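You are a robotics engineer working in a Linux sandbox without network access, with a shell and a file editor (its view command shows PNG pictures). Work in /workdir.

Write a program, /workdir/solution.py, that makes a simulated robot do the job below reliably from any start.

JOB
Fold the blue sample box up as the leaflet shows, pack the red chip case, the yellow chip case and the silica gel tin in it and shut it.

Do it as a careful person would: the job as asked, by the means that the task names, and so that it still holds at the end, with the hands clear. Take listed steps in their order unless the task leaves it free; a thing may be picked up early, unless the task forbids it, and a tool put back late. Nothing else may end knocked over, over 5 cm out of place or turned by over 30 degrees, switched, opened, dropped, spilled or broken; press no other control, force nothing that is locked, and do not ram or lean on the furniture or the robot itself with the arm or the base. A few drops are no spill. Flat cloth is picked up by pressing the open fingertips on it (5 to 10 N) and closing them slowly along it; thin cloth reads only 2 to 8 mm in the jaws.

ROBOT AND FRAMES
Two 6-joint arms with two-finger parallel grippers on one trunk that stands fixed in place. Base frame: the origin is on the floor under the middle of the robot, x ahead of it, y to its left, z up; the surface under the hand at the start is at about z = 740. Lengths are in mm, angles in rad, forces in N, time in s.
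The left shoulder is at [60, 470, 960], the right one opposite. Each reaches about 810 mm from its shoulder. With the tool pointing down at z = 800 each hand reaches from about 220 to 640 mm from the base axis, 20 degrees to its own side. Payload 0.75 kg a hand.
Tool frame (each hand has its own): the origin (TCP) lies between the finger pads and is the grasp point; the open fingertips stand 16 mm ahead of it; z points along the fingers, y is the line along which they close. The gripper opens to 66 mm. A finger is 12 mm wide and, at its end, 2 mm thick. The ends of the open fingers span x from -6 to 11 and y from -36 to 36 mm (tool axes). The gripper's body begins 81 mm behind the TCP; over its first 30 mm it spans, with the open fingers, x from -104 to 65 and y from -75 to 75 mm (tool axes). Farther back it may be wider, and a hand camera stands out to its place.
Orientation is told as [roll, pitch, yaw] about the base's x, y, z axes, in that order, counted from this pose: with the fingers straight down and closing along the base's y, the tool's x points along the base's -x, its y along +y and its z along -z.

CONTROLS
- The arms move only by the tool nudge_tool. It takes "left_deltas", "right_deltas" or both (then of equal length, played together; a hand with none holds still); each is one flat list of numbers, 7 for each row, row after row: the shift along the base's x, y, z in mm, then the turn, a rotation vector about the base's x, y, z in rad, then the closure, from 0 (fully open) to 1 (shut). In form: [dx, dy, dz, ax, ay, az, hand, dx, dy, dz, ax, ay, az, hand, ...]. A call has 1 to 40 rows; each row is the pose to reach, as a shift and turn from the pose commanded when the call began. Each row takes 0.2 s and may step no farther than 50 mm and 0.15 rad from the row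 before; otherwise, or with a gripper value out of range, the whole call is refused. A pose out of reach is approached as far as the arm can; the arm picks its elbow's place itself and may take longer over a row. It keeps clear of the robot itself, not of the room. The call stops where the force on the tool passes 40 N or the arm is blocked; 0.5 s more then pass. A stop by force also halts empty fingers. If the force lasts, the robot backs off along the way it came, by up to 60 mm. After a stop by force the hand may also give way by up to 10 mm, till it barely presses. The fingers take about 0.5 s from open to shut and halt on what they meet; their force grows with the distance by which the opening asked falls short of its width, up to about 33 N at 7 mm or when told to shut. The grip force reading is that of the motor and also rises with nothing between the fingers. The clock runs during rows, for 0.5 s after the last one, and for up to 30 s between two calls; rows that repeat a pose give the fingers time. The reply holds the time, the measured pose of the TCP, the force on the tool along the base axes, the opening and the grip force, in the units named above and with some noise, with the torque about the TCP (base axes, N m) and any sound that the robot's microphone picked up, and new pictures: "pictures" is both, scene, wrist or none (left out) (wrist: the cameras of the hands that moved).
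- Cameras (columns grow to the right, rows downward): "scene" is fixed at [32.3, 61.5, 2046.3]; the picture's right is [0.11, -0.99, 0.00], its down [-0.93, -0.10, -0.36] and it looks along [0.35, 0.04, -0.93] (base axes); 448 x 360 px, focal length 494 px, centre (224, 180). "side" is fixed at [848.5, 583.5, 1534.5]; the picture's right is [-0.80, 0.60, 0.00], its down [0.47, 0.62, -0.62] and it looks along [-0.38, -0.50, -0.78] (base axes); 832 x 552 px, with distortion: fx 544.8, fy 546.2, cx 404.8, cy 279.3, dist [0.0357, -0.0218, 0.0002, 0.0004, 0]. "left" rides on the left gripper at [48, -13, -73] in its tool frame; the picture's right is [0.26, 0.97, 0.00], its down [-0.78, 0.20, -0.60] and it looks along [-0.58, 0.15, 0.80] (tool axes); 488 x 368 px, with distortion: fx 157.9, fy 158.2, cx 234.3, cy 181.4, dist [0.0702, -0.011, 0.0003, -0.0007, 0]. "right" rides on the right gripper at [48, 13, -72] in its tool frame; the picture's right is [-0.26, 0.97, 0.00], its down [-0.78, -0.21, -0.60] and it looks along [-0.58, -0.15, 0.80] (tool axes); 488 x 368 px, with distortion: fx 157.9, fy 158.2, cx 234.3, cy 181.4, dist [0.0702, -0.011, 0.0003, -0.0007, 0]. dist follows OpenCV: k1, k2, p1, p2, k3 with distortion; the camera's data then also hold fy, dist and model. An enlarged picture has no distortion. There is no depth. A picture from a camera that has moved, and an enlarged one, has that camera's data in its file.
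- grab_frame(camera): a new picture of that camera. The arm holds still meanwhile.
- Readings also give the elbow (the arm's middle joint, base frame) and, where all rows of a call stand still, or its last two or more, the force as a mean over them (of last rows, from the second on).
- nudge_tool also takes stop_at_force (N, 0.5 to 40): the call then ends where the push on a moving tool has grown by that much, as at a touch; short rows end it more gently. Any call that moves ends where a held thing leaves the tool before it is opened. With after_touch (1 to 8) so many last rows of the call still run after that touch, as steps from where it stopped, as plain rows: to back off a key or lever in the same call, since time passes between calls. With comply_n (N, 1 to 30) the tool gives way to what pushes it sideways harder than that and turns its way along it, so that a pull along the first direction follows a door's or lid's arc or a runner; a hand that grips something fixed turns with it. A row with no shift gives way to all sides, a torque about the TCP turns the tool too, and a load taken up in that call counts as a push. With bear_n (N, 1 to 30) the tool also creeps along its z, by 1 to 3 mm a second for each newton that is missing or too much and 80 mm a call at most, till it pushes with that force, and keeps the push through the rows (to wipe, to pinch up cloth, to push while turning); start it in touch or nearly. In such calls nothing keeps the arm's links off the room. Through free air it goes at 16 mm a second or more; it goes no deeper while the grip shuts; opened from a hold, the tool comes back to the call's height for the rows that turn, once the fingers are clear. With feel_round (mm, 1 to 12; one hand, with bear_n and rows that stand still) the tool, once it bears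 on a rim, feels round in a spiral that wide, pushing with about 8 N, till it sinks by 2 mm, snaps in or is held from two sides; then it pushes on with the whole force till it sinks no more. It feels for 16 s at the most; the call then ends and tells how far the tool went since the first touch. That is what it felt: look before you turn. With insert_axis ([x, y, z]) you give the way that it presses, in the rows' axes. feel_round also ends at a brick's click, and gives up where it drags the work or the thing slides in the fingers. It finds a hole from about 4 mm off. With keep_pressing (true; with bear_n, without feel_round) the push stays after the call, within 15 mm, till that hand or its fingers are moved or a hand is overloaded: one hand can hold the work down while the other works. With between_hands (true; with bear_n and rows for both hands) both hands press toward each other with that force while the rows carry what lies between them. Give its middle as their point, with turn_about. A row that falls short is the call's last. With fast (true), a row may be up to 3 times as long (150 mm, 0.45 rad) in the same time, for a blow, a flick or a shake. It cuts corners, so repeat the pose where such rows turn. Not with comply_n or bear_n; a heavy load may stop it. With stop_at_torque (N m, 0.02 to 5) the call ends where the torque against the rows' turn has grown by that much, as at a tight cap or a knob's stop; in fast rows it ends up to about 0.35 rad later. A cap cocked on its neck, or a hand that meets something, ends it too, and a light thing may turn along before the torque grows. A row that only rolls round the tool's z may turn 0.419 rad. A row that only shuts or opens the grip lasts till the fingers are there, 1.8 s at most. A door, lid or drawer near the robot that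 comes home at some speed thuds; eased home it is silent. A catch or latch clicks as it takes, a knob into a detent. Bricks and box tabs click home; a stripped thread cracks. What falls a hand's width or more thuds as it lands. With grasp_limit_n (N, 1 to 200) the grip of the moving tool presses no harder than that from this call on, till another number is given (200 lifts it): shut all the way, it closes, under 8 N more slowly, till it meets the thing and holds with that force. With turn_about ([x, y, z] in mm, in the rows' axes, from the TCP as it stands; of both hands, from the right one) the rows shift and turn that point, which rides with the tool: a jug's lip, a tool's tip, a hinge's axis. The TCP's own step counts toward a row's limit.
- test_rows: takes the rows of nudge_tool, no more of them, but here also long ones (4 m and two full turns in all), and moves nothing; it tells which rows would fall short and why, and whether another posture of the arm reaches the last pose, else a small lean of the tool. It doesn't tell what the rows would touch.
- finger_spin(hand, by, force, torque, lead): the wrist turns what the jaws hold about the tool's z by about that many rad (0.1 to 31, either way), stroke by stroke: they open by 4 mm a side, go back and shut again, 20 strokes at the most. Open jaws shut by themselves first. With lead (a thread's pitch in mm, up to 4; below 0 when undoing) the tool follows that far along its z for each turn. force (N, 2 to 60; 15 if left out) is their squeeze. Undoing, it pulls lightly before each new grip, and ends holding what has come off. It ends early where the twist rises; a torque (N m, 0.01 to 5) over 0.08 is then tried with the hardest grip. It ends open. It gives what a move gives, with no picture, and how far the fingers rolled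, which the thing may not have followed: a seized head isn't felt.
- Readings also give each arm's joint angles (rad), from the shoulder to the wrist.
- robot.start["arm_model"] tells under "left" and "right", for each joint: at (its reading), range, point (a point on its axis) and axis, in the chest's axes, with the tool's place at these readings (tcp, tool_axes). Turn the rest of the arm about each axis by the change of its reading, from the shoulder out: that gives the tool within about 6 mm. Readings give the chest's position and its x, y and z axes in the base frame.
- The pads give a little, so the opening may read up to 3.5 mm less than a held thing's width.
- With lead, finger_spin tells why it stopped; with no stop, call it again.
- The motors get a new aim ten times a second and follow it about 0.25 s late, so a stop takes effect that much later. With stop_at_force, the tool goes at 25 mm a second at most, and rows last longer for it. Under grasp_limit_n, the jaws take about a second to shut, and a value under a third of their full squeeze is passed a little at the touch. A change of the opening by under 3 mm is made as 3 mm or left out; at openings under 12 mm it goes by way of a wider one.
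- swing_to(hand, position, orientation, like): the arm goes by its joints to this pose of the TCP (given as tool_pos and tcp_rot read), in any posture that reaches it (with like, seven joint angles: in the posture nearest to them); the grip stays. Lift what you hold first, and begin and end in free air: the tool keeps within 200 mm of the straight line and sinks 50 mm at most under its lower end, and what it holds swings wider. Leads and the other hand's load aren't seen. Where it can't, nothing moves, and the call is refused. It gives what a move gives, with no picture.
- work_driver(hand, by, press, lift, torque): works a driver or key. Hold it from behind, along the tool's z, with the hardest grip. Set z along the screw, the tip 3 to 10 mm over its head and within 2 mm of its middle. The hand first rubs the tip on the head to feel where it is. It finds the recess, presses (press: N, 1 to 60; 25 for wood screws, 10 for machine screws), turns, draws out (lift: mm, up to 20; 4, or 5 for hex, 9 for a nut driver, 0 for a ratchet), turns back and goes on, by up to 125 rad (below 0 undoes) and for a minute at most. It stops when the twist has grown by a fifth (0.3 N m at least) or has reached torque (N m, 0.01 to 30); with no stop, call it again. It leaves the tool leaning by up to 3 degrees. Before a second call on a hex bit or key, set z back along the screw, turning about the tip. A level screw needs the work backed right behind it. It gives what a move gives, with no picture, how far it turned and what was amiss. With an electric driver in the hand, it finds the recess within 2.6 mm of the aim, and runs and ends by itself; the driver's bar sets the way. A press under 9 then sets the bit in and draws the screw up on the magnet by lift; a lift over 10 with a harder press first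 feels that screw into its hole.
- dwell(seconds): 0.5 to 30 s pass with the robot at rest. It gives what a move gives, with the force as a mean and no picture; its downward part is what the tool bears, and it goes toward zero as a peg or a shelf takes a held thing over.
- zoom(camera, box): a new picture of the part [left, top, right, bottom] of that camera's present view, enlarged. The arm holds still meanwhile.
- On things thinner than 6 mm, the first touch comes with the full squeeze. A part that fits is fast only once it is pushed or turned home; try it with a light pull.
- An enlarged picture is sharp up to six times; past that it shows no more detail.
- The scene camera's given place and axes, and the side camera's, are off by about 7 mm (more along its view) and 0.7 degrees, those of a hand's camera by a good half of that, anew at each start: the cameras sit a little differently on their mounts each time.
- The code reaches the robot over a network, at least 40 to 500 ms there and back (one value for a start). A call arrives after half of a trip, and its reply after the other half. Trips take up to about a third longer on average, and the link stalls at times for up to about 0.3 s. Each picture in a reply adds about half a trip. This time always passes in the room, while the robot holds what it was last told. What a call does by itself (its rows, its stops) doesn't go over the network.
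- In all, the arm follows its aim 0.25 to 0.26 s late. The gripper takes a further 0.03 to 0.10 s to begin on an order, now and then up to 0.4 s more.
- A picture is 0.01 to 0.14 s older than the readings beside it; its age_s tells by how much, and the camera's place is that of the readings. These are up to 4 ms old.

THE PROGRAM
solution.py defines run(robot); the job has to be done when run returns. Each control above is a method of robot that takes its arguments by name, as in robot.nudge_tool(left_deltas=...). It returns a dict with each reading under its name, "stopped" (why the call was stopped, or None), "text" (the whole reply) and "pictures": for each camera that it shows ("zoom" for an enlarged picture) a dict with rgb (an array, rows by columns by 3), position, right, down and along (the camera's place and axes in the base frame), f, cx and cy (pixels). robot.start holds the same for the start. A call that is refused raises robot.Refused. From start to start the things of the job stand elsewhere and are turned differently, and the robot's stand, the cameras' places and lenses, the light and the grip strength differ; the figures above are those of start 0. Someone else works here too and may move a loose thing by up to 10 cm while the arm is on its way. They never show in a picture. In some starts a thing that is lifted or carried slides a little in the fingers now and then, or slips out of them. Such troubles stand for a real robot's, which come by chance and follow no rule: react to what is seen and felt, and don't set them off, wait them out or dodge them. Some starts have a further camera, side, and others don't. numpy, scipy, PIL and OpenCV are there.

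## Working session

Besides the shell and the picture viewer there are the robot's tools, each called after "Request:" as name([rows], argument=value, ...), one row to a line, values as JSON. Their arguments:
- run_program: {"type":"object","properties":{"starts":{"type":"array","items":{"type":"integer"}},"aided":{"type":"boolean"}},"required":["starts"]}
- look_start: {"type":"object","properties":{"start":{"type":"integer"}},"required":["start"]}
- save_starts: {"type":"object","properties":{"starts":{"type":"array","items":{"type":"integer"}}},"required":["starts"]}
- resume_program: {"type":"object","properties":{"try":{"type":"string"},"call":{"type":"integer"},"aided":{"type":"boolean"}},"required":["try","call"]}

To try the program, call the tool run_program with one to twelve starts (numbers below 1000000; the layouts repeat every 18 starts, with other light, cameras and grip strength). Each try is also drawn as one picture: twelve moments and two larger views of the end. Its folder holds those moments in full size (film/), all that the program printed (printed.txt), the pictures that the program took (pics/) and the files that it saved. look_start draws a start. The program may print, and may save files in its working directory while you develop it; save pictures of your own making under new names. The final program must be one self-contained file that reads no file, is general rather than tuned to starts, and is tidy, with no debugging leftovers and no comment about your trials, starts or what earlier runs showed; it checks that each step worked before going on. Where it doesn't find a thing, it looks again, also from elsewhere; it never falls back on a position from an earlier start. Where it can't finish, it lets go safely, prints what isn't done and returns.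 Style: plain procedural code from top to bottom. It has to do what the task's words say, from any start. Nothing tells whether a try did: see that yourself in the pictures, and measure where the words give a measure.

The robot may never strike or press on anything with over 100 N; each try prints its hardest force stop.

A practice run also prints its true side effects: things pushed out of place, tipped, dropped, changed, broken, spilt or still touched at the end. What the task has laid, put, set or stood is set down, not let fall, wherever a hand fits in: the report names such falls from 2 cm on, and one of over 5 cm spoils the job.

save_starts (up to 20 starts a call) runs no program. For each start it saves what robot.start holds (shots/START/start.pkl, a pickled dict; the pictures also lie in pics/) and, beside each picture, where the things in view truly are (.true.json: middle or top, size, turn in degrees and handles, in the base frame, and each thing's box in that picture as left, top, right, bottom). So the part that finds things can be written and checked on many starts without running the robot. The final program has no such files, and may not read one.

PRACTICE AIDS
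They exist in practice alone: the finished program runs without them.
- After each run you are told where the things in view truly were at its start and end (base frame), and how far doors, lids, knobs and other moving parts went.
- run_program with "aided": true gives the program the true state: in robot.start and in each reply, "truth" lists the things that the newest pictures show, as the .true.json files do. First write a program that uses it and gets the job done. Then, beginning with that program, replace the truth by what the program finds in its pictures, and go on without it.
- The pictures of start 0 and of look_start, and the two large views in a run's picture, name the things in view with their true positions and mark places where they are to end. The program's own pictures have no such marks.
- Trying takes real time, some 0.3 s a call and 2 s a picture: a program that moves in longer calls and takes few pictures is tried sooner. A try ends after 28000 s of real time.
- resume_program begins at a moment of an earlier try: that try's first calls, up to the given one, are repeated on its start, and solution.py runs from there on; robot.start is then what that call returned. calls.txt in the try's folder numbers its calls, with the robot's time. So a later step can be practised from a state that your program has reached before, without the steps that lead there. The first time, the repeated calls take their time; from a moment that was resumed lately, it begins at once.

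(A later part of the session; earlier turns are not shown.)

```bash
cd /workdir; cat dev/motion.py dev/work.py
```

```text
import numpy as np
import cv2
from scipy.ndimage import map_coordinates
from scipy.optimize import least_squares
from scipy.spatial.transform import Rotation

# ---------------------------------------------------------------- basics

HANDS = ("left", "right")
SIGN = {"left": 1.0, "right": -1.0}
TABLE = 740.0
DOWN = np.diag([-1.0, 1.0, -1.0])
UP = np.array([0.0, 0.0, 1.0])
TIP = np.array([3.4, 0.0, 16.0])
OPEN = 66.0
JOINTS = [0, 1, 3, 4, 5, 6]
Q_LOW = np.array([-3.05, -1.81, 0.3, -3.05, -1.83, -3.05])
Q_HIGH = np.array([3.05, 1.22, 3.1, 3.05, 2.19, 3.05])
SAG = np.array([0, 0.00276, 0.0023, 0.006, 0.008, 0])
RUB = np.array([0.002, 0.003, 0.0027, 0.002, 0.003, 0.002])
RUB_LOAD = np.array([0, 0.0016, 0.0015, 0, 0, 0])
CREEP = np.array([0.2, 0.1, 0.25, 0.2, 0.2, 0.2])
STIFF = np.array([73.0, 280, 300, 90, 140, 15])
S = {}


class Trouble(Exception):
    pass


def unit(v):
    v = np.asarray(v, float)
    return v / np.linalg.norm(v)


def turn(v):
    return cv2.Rodrigues(np.asarray(v, float))[0]


def turn_of(R):
    return Rotation.from_matrix(R).as_rotvec()


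def rot_x(a):
    c, s = np.cos(a), np.sin(a)
    return np.array([[1, 0, 0], [0, c, -s], [0, s, c]])


def rot_y(a):
    c, s = np.cos(a), np.sin(a)
    return np.array([[c, 0, s], [0, 1, 0], [-s, 0, c]])


def rot_z(a):
    c, s = np.cos(a), np.sin(a)
    return np.array([[c, -s, 0], [s, c, 0], [0, 0, 1]])


def wrap(a):
    return (a + np.pi) % (2 * np.pi) - np.pi


# ---------------------------------------------------------------- the arms' model

def chain(hand, q):
    """Joint axes, points on them, and the TCP's place and axes."""
    m = SIGN[hand]
    shoulder = np.array([60.0, 470.0 * m, 960.0])
    upper = rot_z(-m * q[0]) @ rot_y(q[1])
    elbow = shoulder + upper @ [59.7, 0, 299.9]
    fore = upper @ rot_y(q[2])
    wrist = elbow + 299.85 * fore[:, 2]
    palm = fore @ rot_z(-m * q[3]) @ rot_y(q[4])
    R = palm @ rot_z(-m * q[5])
    axes = np.array([-m * UP, upper[:, 1], upper[:, 1], -m * fore[:, 2], palm[:, 1], -m * R[:, 2]])
    points = np.array([shoulder, shoulder, elbow, elbow, wrist, wrist])
    return axes, points, wrist + 199.75 * R[:, 2], R


def torques(axes, points, at, force):
    return (axes * np.cross((at - points) / 1000, force)).sum(1)


def weight_torques(hand, q):
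    axes, points, _, R = chain(hand, q)
    shoulder, elbow, wrist = points[1], points[2], points[4]
    masses = [(0.79, 0.25 * shoulder + 0.75 * elbow, 2), (0.73, 0.37 * elbow + 0.63 * wrist, 3),
              (0.7, wrist + R @ [-8, 0, 104], 6)]
    return sum(torques(axes, points, at, -9.81 * kg * UP) * (np.arange(6) < n) for kg, at, n in masses)


def true_pose(hand, q, errors=None, load=None):
    """Where the TCP truly is at these joint readings."""
    e = S["errors"][hand] if errors is None else errors
    load = weight_torques(hand, q) if load is None else load
    _, points, p, R = chain(hand, q + e[:6] + e[6:12] * load)
    lean = turn([e[15], e[16], 0])
    return points[0] + e[12:15] + lean @ (p - points[0]), lean @ R


def ideal_joints(hand, p, R):
    m = SIGN[hand]
    w = p - 199.75 * R[:, 2] - [60.0, 470.0 * m, 960.0]
    upper, fore, bend = np.hypot(59.7, 299.9), 299.85, np.arctan2(59.7, 299.9)
    heading = np.arctan2(w[1], w[0])
    elbow = np.arccos(np.clip((w @ w - upper ** 2 - fore ** 2) / (2 * upper * fore), -1, 0.99))
    lift = np.arctan2(np.hypot(w[0], w[1]), w[2]) - np.arctan2(fore * np.sin(elbow), upper + fore * np.cos(elbow))
    M = (rot_z(heading) @ rot_y(lift + elbow)).T @ R
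    return np.array([-m * heading, lift - bend, elbow + bend, -m * np.arctan2(M[1, 2], M[0, 2]),
                     np.arccos(np.clip(M[2, 2], -1, 1)), -m * np.arctan2(M[2, 1], -M[2, 0])])


def joints_for(hand, tip, R, q, hold=0.0):
    """The joint readings that truly put the fingertips here; hold resists changes of the wrist's joints from q."""
    start, q = q, q.copy()
    damping = np.array([3, 3, 3, hold, 3, hold]) ** 2
    for _ in range(20):
        p, turned = true_pose(hand, q)
        now = p + turned @ TIP
        miss = np.r_[tip - now, 40 * turn_of(R @ turned.T)]
        axes, points, _, _ = chain(hand, q + S["errors"][hand][:6])
        J = np.hstack([np.cross(axes, now - points), 40 * axes]).T
        step = np.linalg.solve(J.T @ J + np.diag(damping) + np.eye(6), J.T @ miss + damping * (start - q) * (hold > 0))
        q = np.clip(q + step * min(1, 0.4 / (np.abs(step).max() + 1e-9)), Q_LOW, Q_HIGH)
        if np.abs(step).max() < 2e-4:
            break
    return q, np.linalg.norm(miss)


def posture(hand, tip, R):
    """The joints for this pose, with the wrist bent the usual way."""
    return joints_for(hand, tip, R, np.clip(ideal_joints(hand, tip - R @ TIP, R), Q_LOW, Q_HIGH), 2.0)[0]


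def reach_with(hand, tip, q):
    """Puts the fingertips here by the first three joints alone."""
    q = q.copy()
    for _ in range(12):
        p, R = true_pose(hand, q)
        axes, points, _, _ = chain(hand, q)
        J = np.cross(axes[:3], p + R @ TIP - points[:3]).T
        step = np.linalg.solve(J.T @ J + 900 * np.eye(3), J.T @ (tip - p - R @ TIP))
        q[:3] = np.clip(q[:3] + step, Q_LOW[:3], Q_HIGH[:3])
        if np.abs(step).max() < 2e-4:
            break
    return q


# ---------------------------------------------------------------- moving

def read_pose(reply, hand):
    R = Rotation.from_euler("xyz", reply[hand + "_tcp_rot"]).as_matrix() @ DOWN
    return np.array(reply[hand + "_tool_pos"], float), R


def take(reply):
    S["reply"] = reply
    for hand in HANDS:
        if hand + "_joint angles" in reply:
            q = np.array(reply[hand + "_joint angles"], float)[JOINTS]
            axes, points, p, _ = chain(hand, q)
            J = np.cross(axes, p - points).T
            miss = np.array(reply[hand + "_tool_pos"]) - p
            S["q"][hand] = q + J.T @ np.linalg.solve(J @ J.T + 300 ** 2 * np.eye(3), miss)
            S["gap"][hand], S["readings"] = reply[hand + "_finger_gap"], reply
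    return reply


def tip_now(hand):
    p, R = true_pose(hand, S["q"][hand])
    return p + R @ TIP, R


def aim_for(hand, q, way, push):
    """The joint aim that brings the soft, rubbing joints to q, coming this way and pushing so."""
    load = weight_torques(hand, q)
    axes, points, p, R = chain(hand, q)
    return (q - SAG * load + way * (RUB + RUB_LOAD * np.abs(load))
            + torques(axes, points, p + R @ TIP, push) / STIFF)


def send(aims, grips, **options):
    """Plays joint aims (one list a hand) as rows of nudge_tool."""
    hands = list(aims)
    rows = {h: [] for h in hands}
    last = {h: S["aim"][h] for h in hands}
    for k in range(len(aims[hands[0]])):
        legs = {}
        for h in hands:
            (p0, R0), last[h] = last[h], chain(h, aims[h][k])[2:]
            legs[h] = (p0, R0, last[h][0] - p0, turn_of(last[h][1] @ R0.T))
        parts = 1 + int(max(max(np.linalg.norm(leg[2]) / 49, np.linalg.norm(leg[3]) / 0.145) for leg in legs.values()))
        for h, (p0, R0, shift, swing) in legs.items():
            rows[h] += [(p0 + shift * t, turn(swing * t) @ R0, grips[h][k]) for t in np.arange(1, parts + 1) / parts]
    total = len(rows[hands[0]])
    size = int(np.ceil(total / np.ceil(total / 40)))
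    for first in range(0, total, size):
        call = {k: v for k, v in options.items() if k != "pictures" or first + size >= total}
        for h in hands:
            p0, R0 = S["aim"][h]
            flat = []
            for p, R, grip in rows[h][first:first + size]:
                flat += [*(p - p0), *turn_of(R @ R0.T), grip]
            call[h + "_deltas"] = [float(v) for v in flat]
            S["aim"][h], S["grip"][h] = (p, R), grip
        reply = take(S["robot"].nudge_tool(**call))
        odd = [l for l in reply["text"].split("\n") if not l.startswith(("left", "right", "time", "chest", "stop"))]
        if odd:
            print("   TEXT", odd, {k: v for k, v in reply.items() if not k.startswith(("left", "right", "time", "chest", "stop", "text", "truth", "pic"))})
        if reply["stopped"]:
            print("STOPPED", reply["stopped"])
            for h in hands:
                S["aim"][h] = chain(h, aim_for(h, S["q"][h], 0, np.zeros(3)))[2:]
            break
    S.setdefault("log", []).append({h: (aims[h][-1], S["q"][h], reply[h + "_ft_force"], reply[h + "_ft_torque"]) for h in hands})
    return reply


def play(paths, rest=1, **options):
    """Follows paths of (joints, grip, push), one a hand, making up for sag and friction."""
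    count = max(len(path) for path in paths.values())
    aims, grips = {h: [] for h in paths}, {h: [] for h in paths}
    before = {h: (S["q"][h], S["grip"][h], S["push"][h]) for h in paths}
    ways = {h: np.zeros(6) for h in paths}

    def add(states):
        for h, (q, grip, push) in states.items():
            aims[h].append(aim_for(h, q, ways[h], push))
            grips[h].append(grip)
    for k in range(count + rest):
        here = {h: path[min(k, len(path) - 1)] for h, path in paths.items()}
        old = ways
        ways = {h: np.clip((1 - CREEP) * old[h] + (here[h][0] - before[h][0]) / 0.001, -1, 1) for h in paths}
        if any(np.abs(ways[h] - old[h])[:3].max() > 0.9 for h in paths):
            add(before)
        add(here)
        before = here
    ways = {h: np.zeros(6) for h in paths}
    add(before)
    for h in paths:
        p, R = true_pose(h, before[h][0])
        S["goal"][h], S["push"][h] = (p + R @ TIP, R), before[h][2]
    return send(aims, grips, **options)


def to(p, R=None, gap=None, push=(0, 0, 0), step=30, free=False):
    """A way point for the point between the fingertips, step mm a row; a free move turns the wrist joint by joint."""
    return {"p": np.asarray(p, float), "R": R, "gap": gap, "push": np.asarray(push, float), "step": step, "free": free}


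def trace(hand, route):
    q, grip, push = S["q"][hand], S["grip"][hand], S["push"][hand]
    p, R = tip_now(hand)
    path, worst = [], 0
    for w in route:
        R1 = R if w["R"] is None else w["R"]
        grip1 = grip if w["gap"] is None else float(np.clip(1 - w["gap"] / OPEN, 0, 1))
        q0, q1 = q, posture(hand, w["p"], R1) if w["free"] else q
        swing = turn_of(R1 @ R.T)
        n = max(1, int(max(np.linalg.norm(w["p"] - p) / w["step"], np.linalg.norm(swing) / min(0.125, 0.015 * w["step"]),
                           np.abs(q1 - q0).max() / 0.2, np.linalg.norm(w["push"] - push) / 2.5, abs(grip1 - grip) * 3) + 0.99))
        for t in np.arange(1, n + 1) / n:
            if w["free"]:
                q = reach_with(hand, p + (w["p"] - p) * t, np.r_[q[:3], (q0 + (q1 - q0) * t)[3:]])
            else:
                q, miss = joints_for(hand, p + (w["p"] - p) * t, turn(swing * t) @ R, q, 8.0)
                worst = max(worst, miss)
            path.append((q, grip + (grip1 - grip) * t, push + (w["push"] - push) * t))
        p, R, grip, push = w["p"], R1, grip1, w["push"]
    if worst > 4:
        print("   REACH", hand, round(worst, 1))
    return path


def move(routes, **options):
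    reply = play({h: trace(h, route) for h, route in routes.items()}, **options)
    for h, route in routes.items():
        if route[-1]["free"] and not reply.get("stopped"):
            anchor(h)
    return reply


def anchor(hand):
    """After a move through free air: a clear miss shows that the robot's command has shifted against the aim."""
    (goal, R_goal), (p, R), (aim, R_aim) = S["goal"][hand], tip_now(hand), S["aim"][hand]
    twist = R @ R_goal.T
    if np.linalg.norm(p - goal) > 3 or np.linalg.norm(turn_of(twist)) > 0.04:
        print("   ANCHOR", hand, np.round(p - goal), np.degrees(turn_of(twist)).round())
        S["aim"][hand] = aim + p - R @ TIP - goal + R_goal @ TIP, twist @ R_aim


def settle(hands, within=1.0, tries=3):
    """Creeps up on the last goal till the fingertips are there."""
    goals = {h: S["goal"][h] for h in hands}
    extra = {h: np.zeros(3) for h in hands}
    for _ in range(tries):
        paths = {}
        for h in hands:
            miss = goals[h][0] - tip_now(h)[0]
            if np.linalg.norm(miss) > within:
                paths[h] = [(reach_with(h, goals[h][0] + extra[h], S["q"][h]), S["grip"][h], S["push"][h])]
                extra[h] += 0.7 * miss
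        if not paths:
            break
        play(paths)
    S["goal"].update(goals)


def attitude(heading, tilt, roll):
    """Tool axes: leaning tilt degrees from straight down toward heading, then rolled about the fingers."""
    return rot_z(np.radians(heading)) @ rot_y(-np.radians(tilt)) @ DOWN @ rot_z(np.radians(roll))


def swing(hand, q):
    p, R = chain(hand, q)[2:]
    like = np.insert(q, 2, 0.0)
    take(S["robot"].swing_to(hand=hand, position=p.tolist(), like=like.tolist(),
                             orientation=Rotation.from_matrix(R @ DOWN).as_euler("xyz").tolist()))
    S["aim"][hand], S["push"][hand] = (p, R), np.zeros(3)


def begin(robot):
    S.clear()
    S.update(robot=robot, q={}, gap={}, goal={})
    take(robot.start)
    S["errors"] = {h: np.zeros(23) for h in HANDS}
    S["aim"] = {h: read_pose(robot.start, h) for h in HANDS}
    S["grip"] = {h: 0.0 for h in HANDS}
    S["push"] = {h: np.zeros(3) for h in HANDS}
from check import *
from setup_ import *
import check, motion
rad = np.radians


def lay(x, y, yaw, z=0, pitch=0, roll=0, about=(0, 0, 0)):
    """Sets the work frame: the box at this place, raised by z, front end up by pitch, lid hand's side up by roll."""
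    flat = rot_z(yaw) * [S.get("mirror", 1), 1, 1]
    axes = flat @ rot_x(-rad(pitch)) @ rot_y(rad(roll))
    S["frame"] = np.array([x, y, TABLE + z]) + (flat - axes) @ about, axes


def D(u, v, z):
    """A direction of the work frame; u runs from the lid hand's side to the front hand's."""
    return S["frame"][1] @ [u, v, z]


def B(u, v, z):
    return S["frame"][0] + D(u, v, z)


def tool(z, x):
    z = unit(z)
    y = unit(np.cross(z, x))
    return np.column_stack([np.cross(y, z), y, z])


def A(heading, tilt, roll):
    R = attitude(heading, tilt, roll)
    return tool(D(*R[:, 2]), D(*R[:, 0]))


def local(p):
    return (p - S["frame"][0]) @ S["frame"][1]


def where(h):
    return local(tip_now(h)[0])


def sync():
    """dev: box from truth"""
    if globals().get("DRY"): return lay(*S["box"][:3])
    grab("scene"); T = truth_of()
    b = T["blue sample box"]
    names = {"front": "front wall", "top": "wall top", "inner": "inner wall", "back": "back wall", "lid": "lid", "flap": "lid flap"}
    for s, t in (("-", "left"), ("+", "right")):
        names.update({"side" + s: t + " side", "front ear" + s: t + " front ear", "back ear" + s: t + " back ear", "wing" + s: t + " lid wing"})
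    S["box"][:3] = b["centre"][0], b["centre"][1], rad(b["yaw"])
    for k, n in names.items():
        if n in T: S["box"][2 + PART[k]] = rad(T[n]["now"])


    lay(*S["box"][:3])


def look(tag,hands=HANDS):
    if not globals().get("DRY"): grab("scene")
    report(tag,hands)
```

```bash
cd /workdir; cat dev/steps.py
```

```text
from judge import *
L, F = "left", "right"
HOME = (400, 25, rad(-45))


def over(p, R, gap, height=100, step=15):
    """Comes through free air to a place over p, then down."""
    return [to([p[0], p[1], TABLE + height], R, gap, free=True), to(p + 8 * UP, step=step)]


def rise(hand, height=100):
    p = tip_now(hand)[0]
    return [to(p, step=4), to([p[0], p[1], max(p[2], TABLE + height)], step=20)]


def hold(u, v, R, gap=44, height=100, force=20):
    return over(B(u, v, 5), R, gap, height) + [to(B(u, v, 4), push=-force * UP, step=4)]


def pinch():
    V = D(0, 1, 0)
    move({L: hold(0, 110, A(-90, 35, 180), 30),
          F: over(B(2, -69, 5), A(90, 30, 0), 66) + [to(B(2, -69, 5), push=-10 * UP, step=4), to(B(2, -76, 4), push=-3 * V - 12 * UP, step=1)]})
    move({F: [to(B(2, -75, 3), push=-12 * UP, step=1), to(B(2, -75, 3), gap=40, push=-12 * UP, step=1)]}, rest=4, grasp_limit_n=14); report('pinch')
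    move({L: rise(L) + [to(B(-100, 200, 200), A(-50, 10, 0), free=True)]})
    move({F: [to(B(2, -75, 3), step=4), to(B(2, -75, 30), step=8)]})
    S["box"][:3] = HOME
    lay(*HOME)
    move({F: [to(B(0, -75, 60), A(90, 24, 0), step=8)]}); look('moved', [F])


def fold_sides():
    lay(*HOME, 80, 14, 10, (0, -75, 0))
    near = lambda a, z, depth, off=0: side_pose(-1, a, 0, z, depth, -25, -1, off)
    far = lambda a, z, depth, off=0: side_pose(1, a, 0, z, depth, 30, -1, off)
    move({F: [to(B(0, -75, 0), A(90, 38, 0), step=8)], L: [to(*near(5, 30, -45), 40, free=True)]}); look('rolled')
    move({L: [to(*near(5, 1, -15), step=15), to(*near(5, 1, 25), step=8), to(*near(5, 1, 25), gap=0)]}, rest=3, grasp_limit_n=200); look('grip')
    move({F: [to(B(0, -75, 0), gap=60), to(B(0, -90, 50), step=15), to(B(80, -150, 100), step=30)]}); look('released', [L])
    lay(*HOME, 85, 0, 0)
    move({L: [to(*near(5, 1, 25), step=8)], F: [to(*far(25, 0, -70), 66, free=True), to(*far(25, -50, -25), step=15)]}); look('level')
    move({F: [to(*far(25, -50, 25), step=8), to(*far(25, -50, 25), gap=0)]}, rest=3, grasp_limit_n=200); look('grip')
    if not globals().get('DRY') and S['gap'][F] < 1: raise Trouble('missed')
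    lay(*HOME)
    steps = ((30, 45), (40, 35), (50, 25), (60, 12), (70, 4), (82, 3), (95, 3))
    move({L: [to(*near(a, z, 25), step=30) for a, z in steps], F: [to(*far(a, z, 25), step=30) for a, z in steps]}); look('95')
    move({h: [to(*pose(a, 2, 25), step=30) for a in (85, 75, 65, 58)] + [to(*pose(58, 2, 25), gap=36), to(*pose(58, 2, -30), step=12)]
          for h, pose in ((L, near), (F, far))}); look('let go')


def side_point(s, a, r=40):
    return B(s * (81.5 + r * np.cos(rad(a)) + 3 * np.sin(rad(a))), 0, 1.35 + r * np.sin(rad(a)) - 3 * np.cos(rad(a)))


def push_sides(angle):
    hands = ((L, -1, A(-30, 45, -90)), (F, 1, A(150, 45, 90)))
    move({h: [to(B(s * 150, 0, 70), R, 0, free=True), to(B(s * 140, 0, 22), step=15)] for h, s, R in hands})
    move({h: [to(side_point(s, a), step=8) for a in np.linspace(40, angle, 12)] for h, s, R in hands}, rest=2); look(f'pushed {angle}')
    move({h: [to(side_point(s, a), step=12) for a in np.linspace(angle, 70, 7)] + [to(B(s * 130, 0, 90), step=20)] for h, s, R in hands}); look('free', [])


def fold_ear(hand, s, e, R, angle):
    move({hand: over(ear_point(s, e, -20, R, 16), R, 0) + [to(ear_point(s, e, -20, R, 16))]})
    move({hand: [to(ear_point(s, e, b, R), step=8) for b in np.linspace(-10, angle, 14)]}, rest=2); look(f'ear {s} {e} to {angle}', [hand])
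    move({hand: [to(ear_point(s, e, b, R, 3), step=15) for b in np.linspace(angle, 70, 5)] + [to(ear_point(s, e, 70, R, 3) + 70 * UP, step=20)]}); look('  free', [])


def fold_ears():
    move({F: hold(-10, -55, A(80, 25, 0)), L: [to(B(-100, 150, 120), A(-60, 30, -45), free=True)]})
    fold_ear(L, -1, 1, A(-60, 30, -45), 150)
    fold_ear(L, 1, 1, A(-10, 30, -135), 150)
    move({F: rise(F) + [to(B(60, -170, 110), A(150, 30, 0), 0, free=True)], L: [to(B(0, 100, 110), A(-75, 22, 180), 40, free=True)]})
    move({L: hold(0, 20, A(-75, 22, 180), 40)})
    fold_ear(F, 1, -1, A(150, 30, 0), 150)
    fold_ear(F, -1, -1, A(165, 20, -45), 150)


FRONT = (420, 25, rad(-15))


def tip_forward():
    """Breaks the front crease against the table."""
    here = S["box"][:3].copy()
    S["box"][:3] = FRONT
    grip = lambda a, depth: side_pose(-1, a, -40, 1.35, depth, -52, 1)
    move({F: rise(F) + [to(B(80, -260, 110), A(110, 25, 0), 40, free=True)]})
    move({L: rise(L) + [to(*grip(88, -40), 44, free=True), to(*grip(88, 28), step=10), to(*grip(88, 28), gap=0)]}, rest=3, grasp_limit_n=200); look('grip', [L])
    route = []
    lay(*here, 12); route.append(to(*grip(94, 28), step=8))
    lay(*FRONT, 12); route.append(to(*grip(94, 28), step=12))
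    move({L: route}); look('carried', [L])
    for pitches in ((10, 20, 30), (40, 56)):
        route = []
        for pitch in pitches:
            lay(*FRONT, 4, -pitch, 0, (0, -86.6, 0)); route.append(to(*grip(94, 28), step=8))
        move({L: route}); look(f'pitch {pitch}', [L])
    route = []
    for pitch in (40, 20, 0):
        lay(*FRONT, 2, -pitch, 0, (0, -86.6, 0)); route.append(to(*grip(94, 28), step=12))
    move({L: route + [to(*grip(90, 28)), to(*grip(90, 28), gap=36), to(*grip(90, -40), step=12)]}); look('down', [L])


def front_point(a, r):
    return B(28, -86.6 - r * np.cos(rad(a)), 1.35 + r * np.sin(rad(a)))


def leading(v, z, tilt, gap, **k):
    """The finger that is ahead at this place."""
    R = A(90, tilt, 90)
    return to(B(28, v, z) - gap / 2 * D(0, np.cos(rad(tilt)), np.sin(rad(tilt))), R, gap, **k)


def raise_front():
    V, spot = D(0, 1, 0), B(-24, 24, 4)
    R = A(105, 42, 90)
    move({L: hold(-24, 24, A(-80, 28, 180), 36), F: [to(B(28, -215, 60), R, 0, free=True), to(B(28, -208, 9), step=12)]}); look('under')
    move({F: [to(front_point(a, r), step=6) for a, r in ((4, 104), (12, 99), (25, 92), (40, 84), (55, 76))]
          + [to(front_point(70, 74), A(90, 35, 90), step=8), leading(-92, 74, 32, 0, step=8), leading(-88, 74, 32, 36, push=3 * V)]}); look('up')
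    route = []
    for psi, r, tilt, force in ((15, 21, 32, 12), (45, 18, 25, 15), (70, 17, 20, 17), (90, 17, 15, 18)):
        push = force * D(0, np.cos(rad(psi + 10)), -np.sin(rad(psi + 10)))
        route.append(leading(-86.6 + r * np.sin(rad(psi)) - 2 * np.cos(rad(psi)), 52.35 + r * np.cos(rad(psi)), tilt, 36, push=push, step=4))
    move({F: route}); look('topped')
    move({F: [leading(v, z, t, g, push=-f * UP, step=6) for v, z, t, g, f in ((-55, 50, 10, 60, 4), (-48, 40, 5, 66, 4), (-48, 10, 0, 66, 3))]}); look('down')
    move({F: [to(B(28, -73, 10), gap=28, step=6), to(B(28, -82, 10), gap=0, step=4)]}, rest=4, grasp_limit_n=200); look('squeezed')


BACK = (0, 86.6, 1.35)
NOSE = (0, -88, 0)
LID = (295, 0, rad(-90))


def handle(depth=28, v=10, lean=25):
    return side_pose(1, 90, v, 1.35, depth, lean, -1)


def flap_at(back, a, depth=24):
    lay(*FRONT, 0, -back, 0, BACK)
    return flap_pose(a, -10, 1.35, depth, 15, -1)


def fold_back():
    """Stands the tray up over its back wall, which stays on the table, and sets it down again."""
    grip = lambda depth=28: side_pose(-1, 90, 42, 1.35, depth, 25, 1)
    def pitched(p, z=0):
        lay(*FRONT, z, p, 0, BACK)
    move({F: [to(B(0, -170, 120), A(95, 45, 90), 0, free=True)], L: [to(*grip(-45), 40, free=True)]})
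    move({L: [to(*grip(), step=10), to(*grip(), gap=0)]}, rest=3, grasp_limit_n=200); look('grip', [L])
    pitched(0); flat, R = to(*grip(), step=8), A(95, 45, 90)
    ahead = [to(B(-10, -130, 40), R, free=True), to(B(-10, -110, 10), step=15)]
    pitched(21, 5)
    move({L: [flat, to(*grip(), step=5)], F: ahead}); look('nose up')
    under = lambda p: B(-10, 86.6 - 152, -3 - 23 * np.tan(rad(max(62 - p, 0))))
    move({F: [to(under(21), step=10)]}); look('under')
    for pitches in ((30, 40, 50), (60, 70, 80, 92)):
        routes = {L: [], F: []}
        for p in pitches:
            pitched(p); routes[L].append(to(*grip(), push=-5 * UP, step=15)); routes[F].append(to(under(p), step=20))
        move(routes); look(f'pitch {p}')
    routes = {L: [], F: []}
    for p in (80, 65, 50):
        pitched(p); routes[L].append(to(*grip(), step=15)); routes[F].append(to(under(p) + D(0, -1.5, -1) * (80 - p), step=40))
    move(routes)
    route = []
    for p in (35, 15, 0):
        pitched(p, 1); route.append(to(*grip(), step=15))
    move({F: [to(B(60, -170, 130), step=40)]})
    move({L: route + [to(*grip(), gap=36), to(*grip(-45), step=12)]}); look('down', [L])


def fold_flap():
    back = lid_slope(0.8)
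    grip = handle(-45), handle()
    here = S["box"][:3].copy()
    def at(b, a, depth=24):
        lay(*here, 0, -b, 0, BACK)
        return flap_pose(a, -10, 1.35, depth, 15, -1)
    move({L: [to(B(-130, 250, 260), free=False)]})
    move({F: [to(*grip[0], 40, free=True)], L: [to(*at(back, 0, -35), 66, free=True)]})
    move({F: [to(*grip[1], step=10), to(*grip[1], gap=0)], L: [to(*at(back, 0), step=10), to(*at(back, 0), gap=0)]}, rest=3, grasp_limit_n=200); look('grips')
    move({L: [to(*at(b, a), step=20) for b, a in ((38, 25), (32, 50), (26, 75), (20, 105))]}); look('flap')
    move({L: [to(*at(b, a), step=20) for b, a in ((28, 85), (36, 68), (back, 56))] + [to(*at(back, 56), gap=36), to(*at(back, 56, -30), step=15)]}); look('let go')


def carry_to_lid():
    route = []
    for t in (0, 0.25, 0.5, 0.75, 1):
        lay(*(np.array(FRONT) * (1 - t) + np.array(LID) * t), 4); route.append(to(*handle(), step=15))
    lay(*LID)
    move({L: [to([300, 300, 1030], attitude(-40, 30, -60), free=True)]})
    move({F: route + [to(*handle(), step=4)]}); look('carried', [F])
    move({F: [to(*handle(), gap=36), to(*handle(-50), step=15)]}); look('free', [F])


def fold_wings(back):
    hands, here = ((L, -1), (F, 1)), S["box"][:3].copy()
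    lay(*here, 0, -back, 0, BACK)
    at = lambda s, a, depth=22: wing_pose(s, a, 230, 1.35, depth, 22 - back, -1)
    move({h: [to(at(s, 18, -45)[0] + 60 * UP, at(s, 18)[1], 50, free=True), to(*at(s, 18, -25), step=20)] for h, s in hands}); look('beside')
    move({h: [to(*at(s, 18), step=8), to(*at(s, 18), gap=0)] for h, s in hands}, rest=3, grasp_limit_n=200); look('wing grips')
    for pairs in (((30, 30), (45, 45), (60, 60), (80, 60), (103, 60)), ((80, 65), (60, 80), (60, 103))):
        move({h: [to(*at(s, pair[s > 0]), step=20) for pair in pairs] for h, s in hands}); look(f'wings {pairs[-1]}')
    move({h: [to(*at(s, 58), step=20), to(*at(s, 58), gap=36), to(*at(s, 58, -30), step=12)] for h, s in hands}); look('let go')


def press_wings(back):
    here = S["box"][:3].copy()
    lay(*here)
    hands = ((L, -1, A(15, 40, -90)), (F, 1, A(165, 40, 90)))
    def at(s, a, slope, force=0, r=31, **k):
        lay(*here, 0, -slope, 0, BACK)
        c, n = np.cos(rad(a)), np.sin(rad(a))
        return to(B(s * (77 + r * c + 3 * n), 230, 1.35 + r * n - 3 * c), push=force * D(-s * n, 0, c), **k)
    move({h: [at(s, 15, back, r=75, R=R, gap=0, free=True), at(s, 15, back, r=45, step=12)] for h, s, R in hands}); look('beside')
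    move({h: [at(s, a, b, f, step=8) for a, b, f in ((30, back, 0), (50, back, 0), (70, back, 2), (85, 0.7 * back, 4), (100, 0.2 * back, 6), (115, 0, 7), (135, 0, 7), (150, 0, 7), (168, 0, 8))] for h, s, R in hands}, rest=2); look('pressed')
    move({h: [at(s, a, b, f, step=10) for a, b, f in ((145, 0, 5), (125, 0, 3), (112, 0.5 * back, 2), (100, back, 1), (75, back, 0))] + [at(s, 65, back, r=90, step=20)] for h, s, R in hands}); look('free', [])
    lay(*here)


CLOSE = (400, -20, rad(-15))


def carry(goal):
    here = S["box"][:3].copy()
    lay(*here)
    move({L: [to([300, 300, 1030], attitude(-40, 30, -60), free=True)], F: [to(*handle(-55), 40, free=True)]})
    move({F: [to(*handle(), step=10), to(*handle(), gap=0)]}, rest=3, grasp_limit_n=200)
    route = []
    for t in (0, 0.25, 0.5, 0.75, 1):
        lay(*(here * (1 - t) + np.array(goal) * t), 4); route.append(to(*handle(), step=15))
    lay(*goal)
    move({F: route + [to(*handle(), step=4), to(*handle(), gap=36), to(*handle(-50), step=15)]}); look('carried', [F])
    S["box"][:3] = goal


def straddle(phi, force=0, stop=0, d=42, **k):
    """One fingertip on the lid, shut phi degrees, the other behind the back wall."""
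    c, n = np.cos(rad(phi)), np.sin(rad(phi))
    upper, lower = np.array([86.6 - d * n + 1.5 * c, 52.3 + d * c + 1.5 * n]), np.array([89.0, 32])
    span = upper - lower
    tilt = np.degrees(np.arctan2(span[1], -span[0]))
    return to(B(0, *(upper + lower) / 2), A(-82, tilt, -90), np.linalg.norm(span), push=force * D(0, -c, -n) - stop * D(0, 1, 0), **k)


def shut():
    V = D(0, 1, 0)
    flat = A(-82, 84, -90)
    move({F: over(B(0, -83, 55), A(90, 42, 180), 56, 130) + [to(B(0, -83, 54), push=-20 * UP, step=4)], L: [to(B(0, 380, 150), flat, 0, free=True), to(B(0, 350, 84))]}); look('ready')
    move({L: [to(B(0, 200, 84), step=15), to(B(0, 140, 88), push=-3 * V, step=10)]}); look('half')
    move({L: [to(B(0, 88, 94), push=-5 * V, step=8)]}); look('back up')
    move({L: [to(B(0, 82, 78), A(-82, 76, -90), 34, push=-5 * V, step=6), straddle(30, 5, step=6)]}); look('30')
    move({L: [straddle(40, 5, step=4), straddle(50, 5, step=4)]}); look('50')
    move({L: [straddle(62, 5, step=4)]}); look('62')
    checkpoint('62')
    R = A(90, 28, 180)
    move({F: [to(B(0, -83, 55), step=4), to(B(0, -100, 62), step=8), to(B(0, -130, 60), R, step=12)], L: [straddle(62, 5), straddle(68, 5, step=2)]}); look('68')
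    move({F: [to(B(0, -105, 60), step=8), to(B(0, -74, 61), push=7 * V, step=5)], L: [straddle(68, 5), straddle(68, 5, 6, step=1)]}); look('flap in')
    move({L: [straddle(74, 14, 6, step=2), straddle(82, 18, 6, step=2)]}); look('82')
    move({F: [to(B(0, -100, 65), step=6), to(B(0, -95, 110), step=15), to(B(0, -55, 100), step=15)], L: [straddle(82, 12, 0)]}); look('out')
    move({F: [to(B(0, -55, 55), step=6), to(B(0, -55, 53), push=-15 * UP)], L: [straddle(82, 0), to(B(0, 110, 110), step=12)]}); look('pressed')
    move({F: rise(F, 150)}); look('done')


def lid_slope(share):
    return 28 if globals().get("DRY") else np.degrees(S["box"][2 + PART["back"]] + share * S["box"][2 + PART["lid"]])
```

Request:
resume_program(try="044_start0", call=177, aided=true)

```text
start 0: the program ran to its end; ended at 561 s after 49 calls; force stops 2, the hardest at 47 N; side effects: flat box lid is still touched; picture: runs/045_start0/film.png
truly, at the start (base frame, mm): blue sample box middle [434.0, 20.0, 741.0], turned -3.0 degrees; red chip case middle [616.0, -199.0, 749.0], turned -67.0 degrees; blue sample box inside top [434.0, 22.0, 743.0], turned -3.0 degrees; yellow chip case middle [430.0, -234.0, 749.0], turned 151.0 degrees; silica gel tin middle [633.0, 447.0, 748.0], turned -105.0 degrees; blue sample box left front ear middle [322.0, -87.0, 741.0], turned to -0.0 degrees (shut 90.0, open 0.0); blue sample box left lid wing middle [347.0, 247.0, 741.0], turned to 0.0 degrees (shut 90.0, open 0.0); blue sample box wall top middle [428.0, -121.0, 741.0], turned to -0.0 degrees (shut 90.0, open 0.0); blue sample box inner wall middle [426.0, -149.0, 741.0], turned to -0.0 degrees (shut 90.0, open 0.0); blue sample box front wall middle [429.0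, -92.0, 741.0], turned to -0.0 degrees (shut 90.0, open 0.0); blue sample box left back ear middle [332.0, 137.0, 741.0], turned to 0.0 degrees (shut 90.0, open 0.0); blue sample box lid middle [443.0, 239.0, 741.0], turned to 0.0 degrees (shut 90.0, open 0.0); blue sample box back wall middle [439.0, 132.0, 741.0], turned to -0.0 degrees (shut 90.0, open 0.0); blue sample box left side middle [327.0, 25.0, 741.0], turned to -0.0 degrees (shut 90.0, open 0.0); blue sample box lid flap middle [448.0, 342.0, 741.0], turned to 0.0 degrees (shut 90.0, open 0.0); blue sample box right lid wing middle [540.0, 238.0, 741.0], turned to 0.0 degrees (shut 90.0, open 0.0)
truly, at the end (base frame, mm): blue sample box middle [371.0, -109.0, 741.0], turned -13.0 degrees; red chip case middle [616.0, -199.0, 749.0], turned -67.0 degrees; blue sample box inside top [371.0, -107.0, 743.0], turned -13.0 degrees; yellow chip case middle [432.0, -246.0, 749.0], turned 159.0 degrees; silica gel tin middle [633.0, 447.0, 748.0], turned -105.0 degrees; blue sample box lid middle [405.0, 41.0, 854.0], turned to 20.9 degrees (shut 90.0, open 0.0); blue sample box lid flap middle [409.0, 62.0, 947.0], turned to 52.3 degrees (shut 90.0, open 0.0); blue sample box right lid wing middle [488.0, 8.0, 863.0], turned to 53.3 degrees (shut 90.0, open 0.0); blue sample box left lid wing middle [320.0, 44.0, 864.0], turned to 71.2 degrees (shut 90.0, open 0.0); blue sample box back wall middle [394.0, -7.0, 760.0], turned to 46.4 degrees (shut 90.0, open 0.0); blue sample box wall top middle [352.0, -190.0, 793.0], turned to 79.0 degrees (shut 90.0, open 0.0); blue sample box right side middle [450.0, -127.0, 767.0], turned to 90.9 degrees (shut 90.0, open 0.0); blue sample box right back ear middle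 [440.0, -39.0, 767.0], turned to 90.5 degrees (shut 90.0, open 0.0); blue sample box left back ear middle [337.0, -13.0, 768.0], turned to 85.5 degrees (shut 90.0, open 0.0); blue sample box inner wall middle [353.0, -186.0, 769.0], turned to 100.1 degrees (shut 90.0, open 0.0); blue sample box left side middle [291.0, -90.0, 767.0], turned to 88.5 degrees (shut 90.0, open 0.0)
truly, parts that move: blue sample box left front ear turns from 90 (shut) to 0 (open) degrees: -0 at the start, -0 to -0 on the way, -0 at the end; blue sample box left lid wing turns from 90 (shut) to 0 (open) degrees: 0 at the start, 0 to 99.9 on the way, 71.2 at the end; blue sample box wall top turns from 90 (shut) to 0 (open) degrees: -0 at the start, -0 to 95.1 on the way, 79 at the end; blue sample box inner wall turns from 90 (shut) to 0 (open) degrees: -0 at the start, -0 to 100.2 on the way, 100.1 at the end; blue sample box front wall turns from 90 (shut) to 0 (open) degrees: -0 at the start, -0 to 90.5 on the way, 89.6 at the end; blue sample box left back ear turns from 90 (shut) to 0 (open) degrees: 0 at the start, 0 to 94.6 on the way, 85.5 at the end; blue sample box lid turns from 90 (shut) to 0 (open) degrees: 0 at the start, 0 to 41.1 on the way, 20.9 at the end; blue sample box back wall turns from 90 (shut) to 0 (open) degrees: -0 at the start, -0.1 to 90.8 on the way, 46.4 at the end
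7] g56.7 | [400,-24,742]-16.0 bwall=90 fwall=90 iwall=100 lbear=90 llwing=76 lside=90 lid=16 rbear=90 rlwing=53 rside=91 wtop=79
30 t=526 | l [2,70,94] e[2,-8,33] 3d F[-10,10,25] g59.1 | r [-2,-88,48] e[-2,-5,-6] 1d F[-2,-4,17] g56.7 | [400,-24,741]-16.0 bwall=91 fwall=90 iwall=100 lbear=91 llwing=76 lside=90 lid=40 lflap=52 rbear=92 rlwing=53 wtop=79
50 t=530 | l [3,64,90] e[3,-8,34] 3d F[-10,10,27] g57.2 | r [-2,-87,48] e[-2,-4,-6] 1d F[-2,-5,18] g56.7 | [401,-24,741]-16.0 bwall=91 fwall=90 iwall=100 lbear=95 llwing=76 lid=40 lflap=52 rbear=96 rlwing=53 rside=91 wtop=79
STOPPED stopped in row 12 (left hand): the force on the tool passed its limit at 47 N (the readings are from after the stop); the commanded pose is now the measured one
62 t=533 | l [8,62,90] e[8,-7,38] 5d F[2,0,0] g59.7 | r [0,-87,49] e[0,-4,-5] 1d F[1,0,1] g57.0 | [404,-24,742]-17.0 bwall=90 fwall=90 iwall=100 lbear=90 llwing=75 lid=37 lflap=52 rbear=92 rlwing=53 rside=91 wtop=79
CHECKPOINT 62 call 214 
68 t=538 | l [10,65,77] e[10,-4,26] 3d F[-5,6,22] g57.0 | r [6,-121,73] e[6,9,14] 3d F[2,2,-2] g57.0 | [404,-31,741]-17.0 bwall=91 fwall=90 iwall=100 lbear=92 llwing=72 lid=41 lflap=52 rbear=92 rlwing=53 rside=91 wtop=79
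flap in t=542 | l [8,57,76] e[8,-11,26] 4d F[0,7,22] g56.7 | r [-2,-61,79] e[-2,13,18] 3d F[0,0,0] g57.0 | [400,-37,741]-17.0 bwall=91 fwall=90 iwall=100 lbear=92 llwing=72 lside=88 lid=41 lflap=52 rbear=92 rlwing=53 wtop=79
STOPPED stopped in row 20 (left hand): the force on the tool passed its limit at 44 N (the readings are from after the stop); the commanded pose is now the measured one
82 t=546 | l [-12,34,66] e[-12,-33,20] 8d F[1,-1,0] g53.2 | r [-1,-60,80] e[-1,14,19] 3d F[0,0,0] g57.0 | [377,-70,741]-12.0 bwall=90 fwall=90 iwall=100 lbear=90 llwing=72 lid=40 lflap=61 rbear=91 rlwing=53 rside=91 wtop=79
out t=551 | l [-10,69,26] e[-10,2,-20] 2d F[3,0,-1] g52.1 | r [4,-51,112] e[4,4,12] 2d F[-1,-1,0] g57.0 | [371,-104,741]-12.0 bwall=57 fwall=90 iwall=100 lbear=87 llwing=71 lside=88 lid=21 rbear=90 rlwing=53 rside=91 wtop=79
pressed t=556 | l [-2,112,104] e[-2,2,-6] 1d F[1,-1,0] g52.1 | r [0,-60,48] e[0,-5,-5] 1d F[-1,0,0] g57.0 | [371,-109,741]-13.0 bwall=46 fwall=90 iwall=100 lbear=85 lside=88 lid=21 lflap=52 rbear=90 rlwing=53 rside=91 wtop=79
done t=560 | l [-2,112,104] e[-2,2,-6] 1d F[1,0,-1] g52.1 | r [7,-57,159] e[6,4,9] 2d F[0,0,0] g57.0 | [371,-109,741]-13.0 bwall=46 iwall=100 lbear=86 llwing=71 lside=88 lid=21 lflap=52 rbear=90 rlwing=53 rside=91 wtop=79
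```

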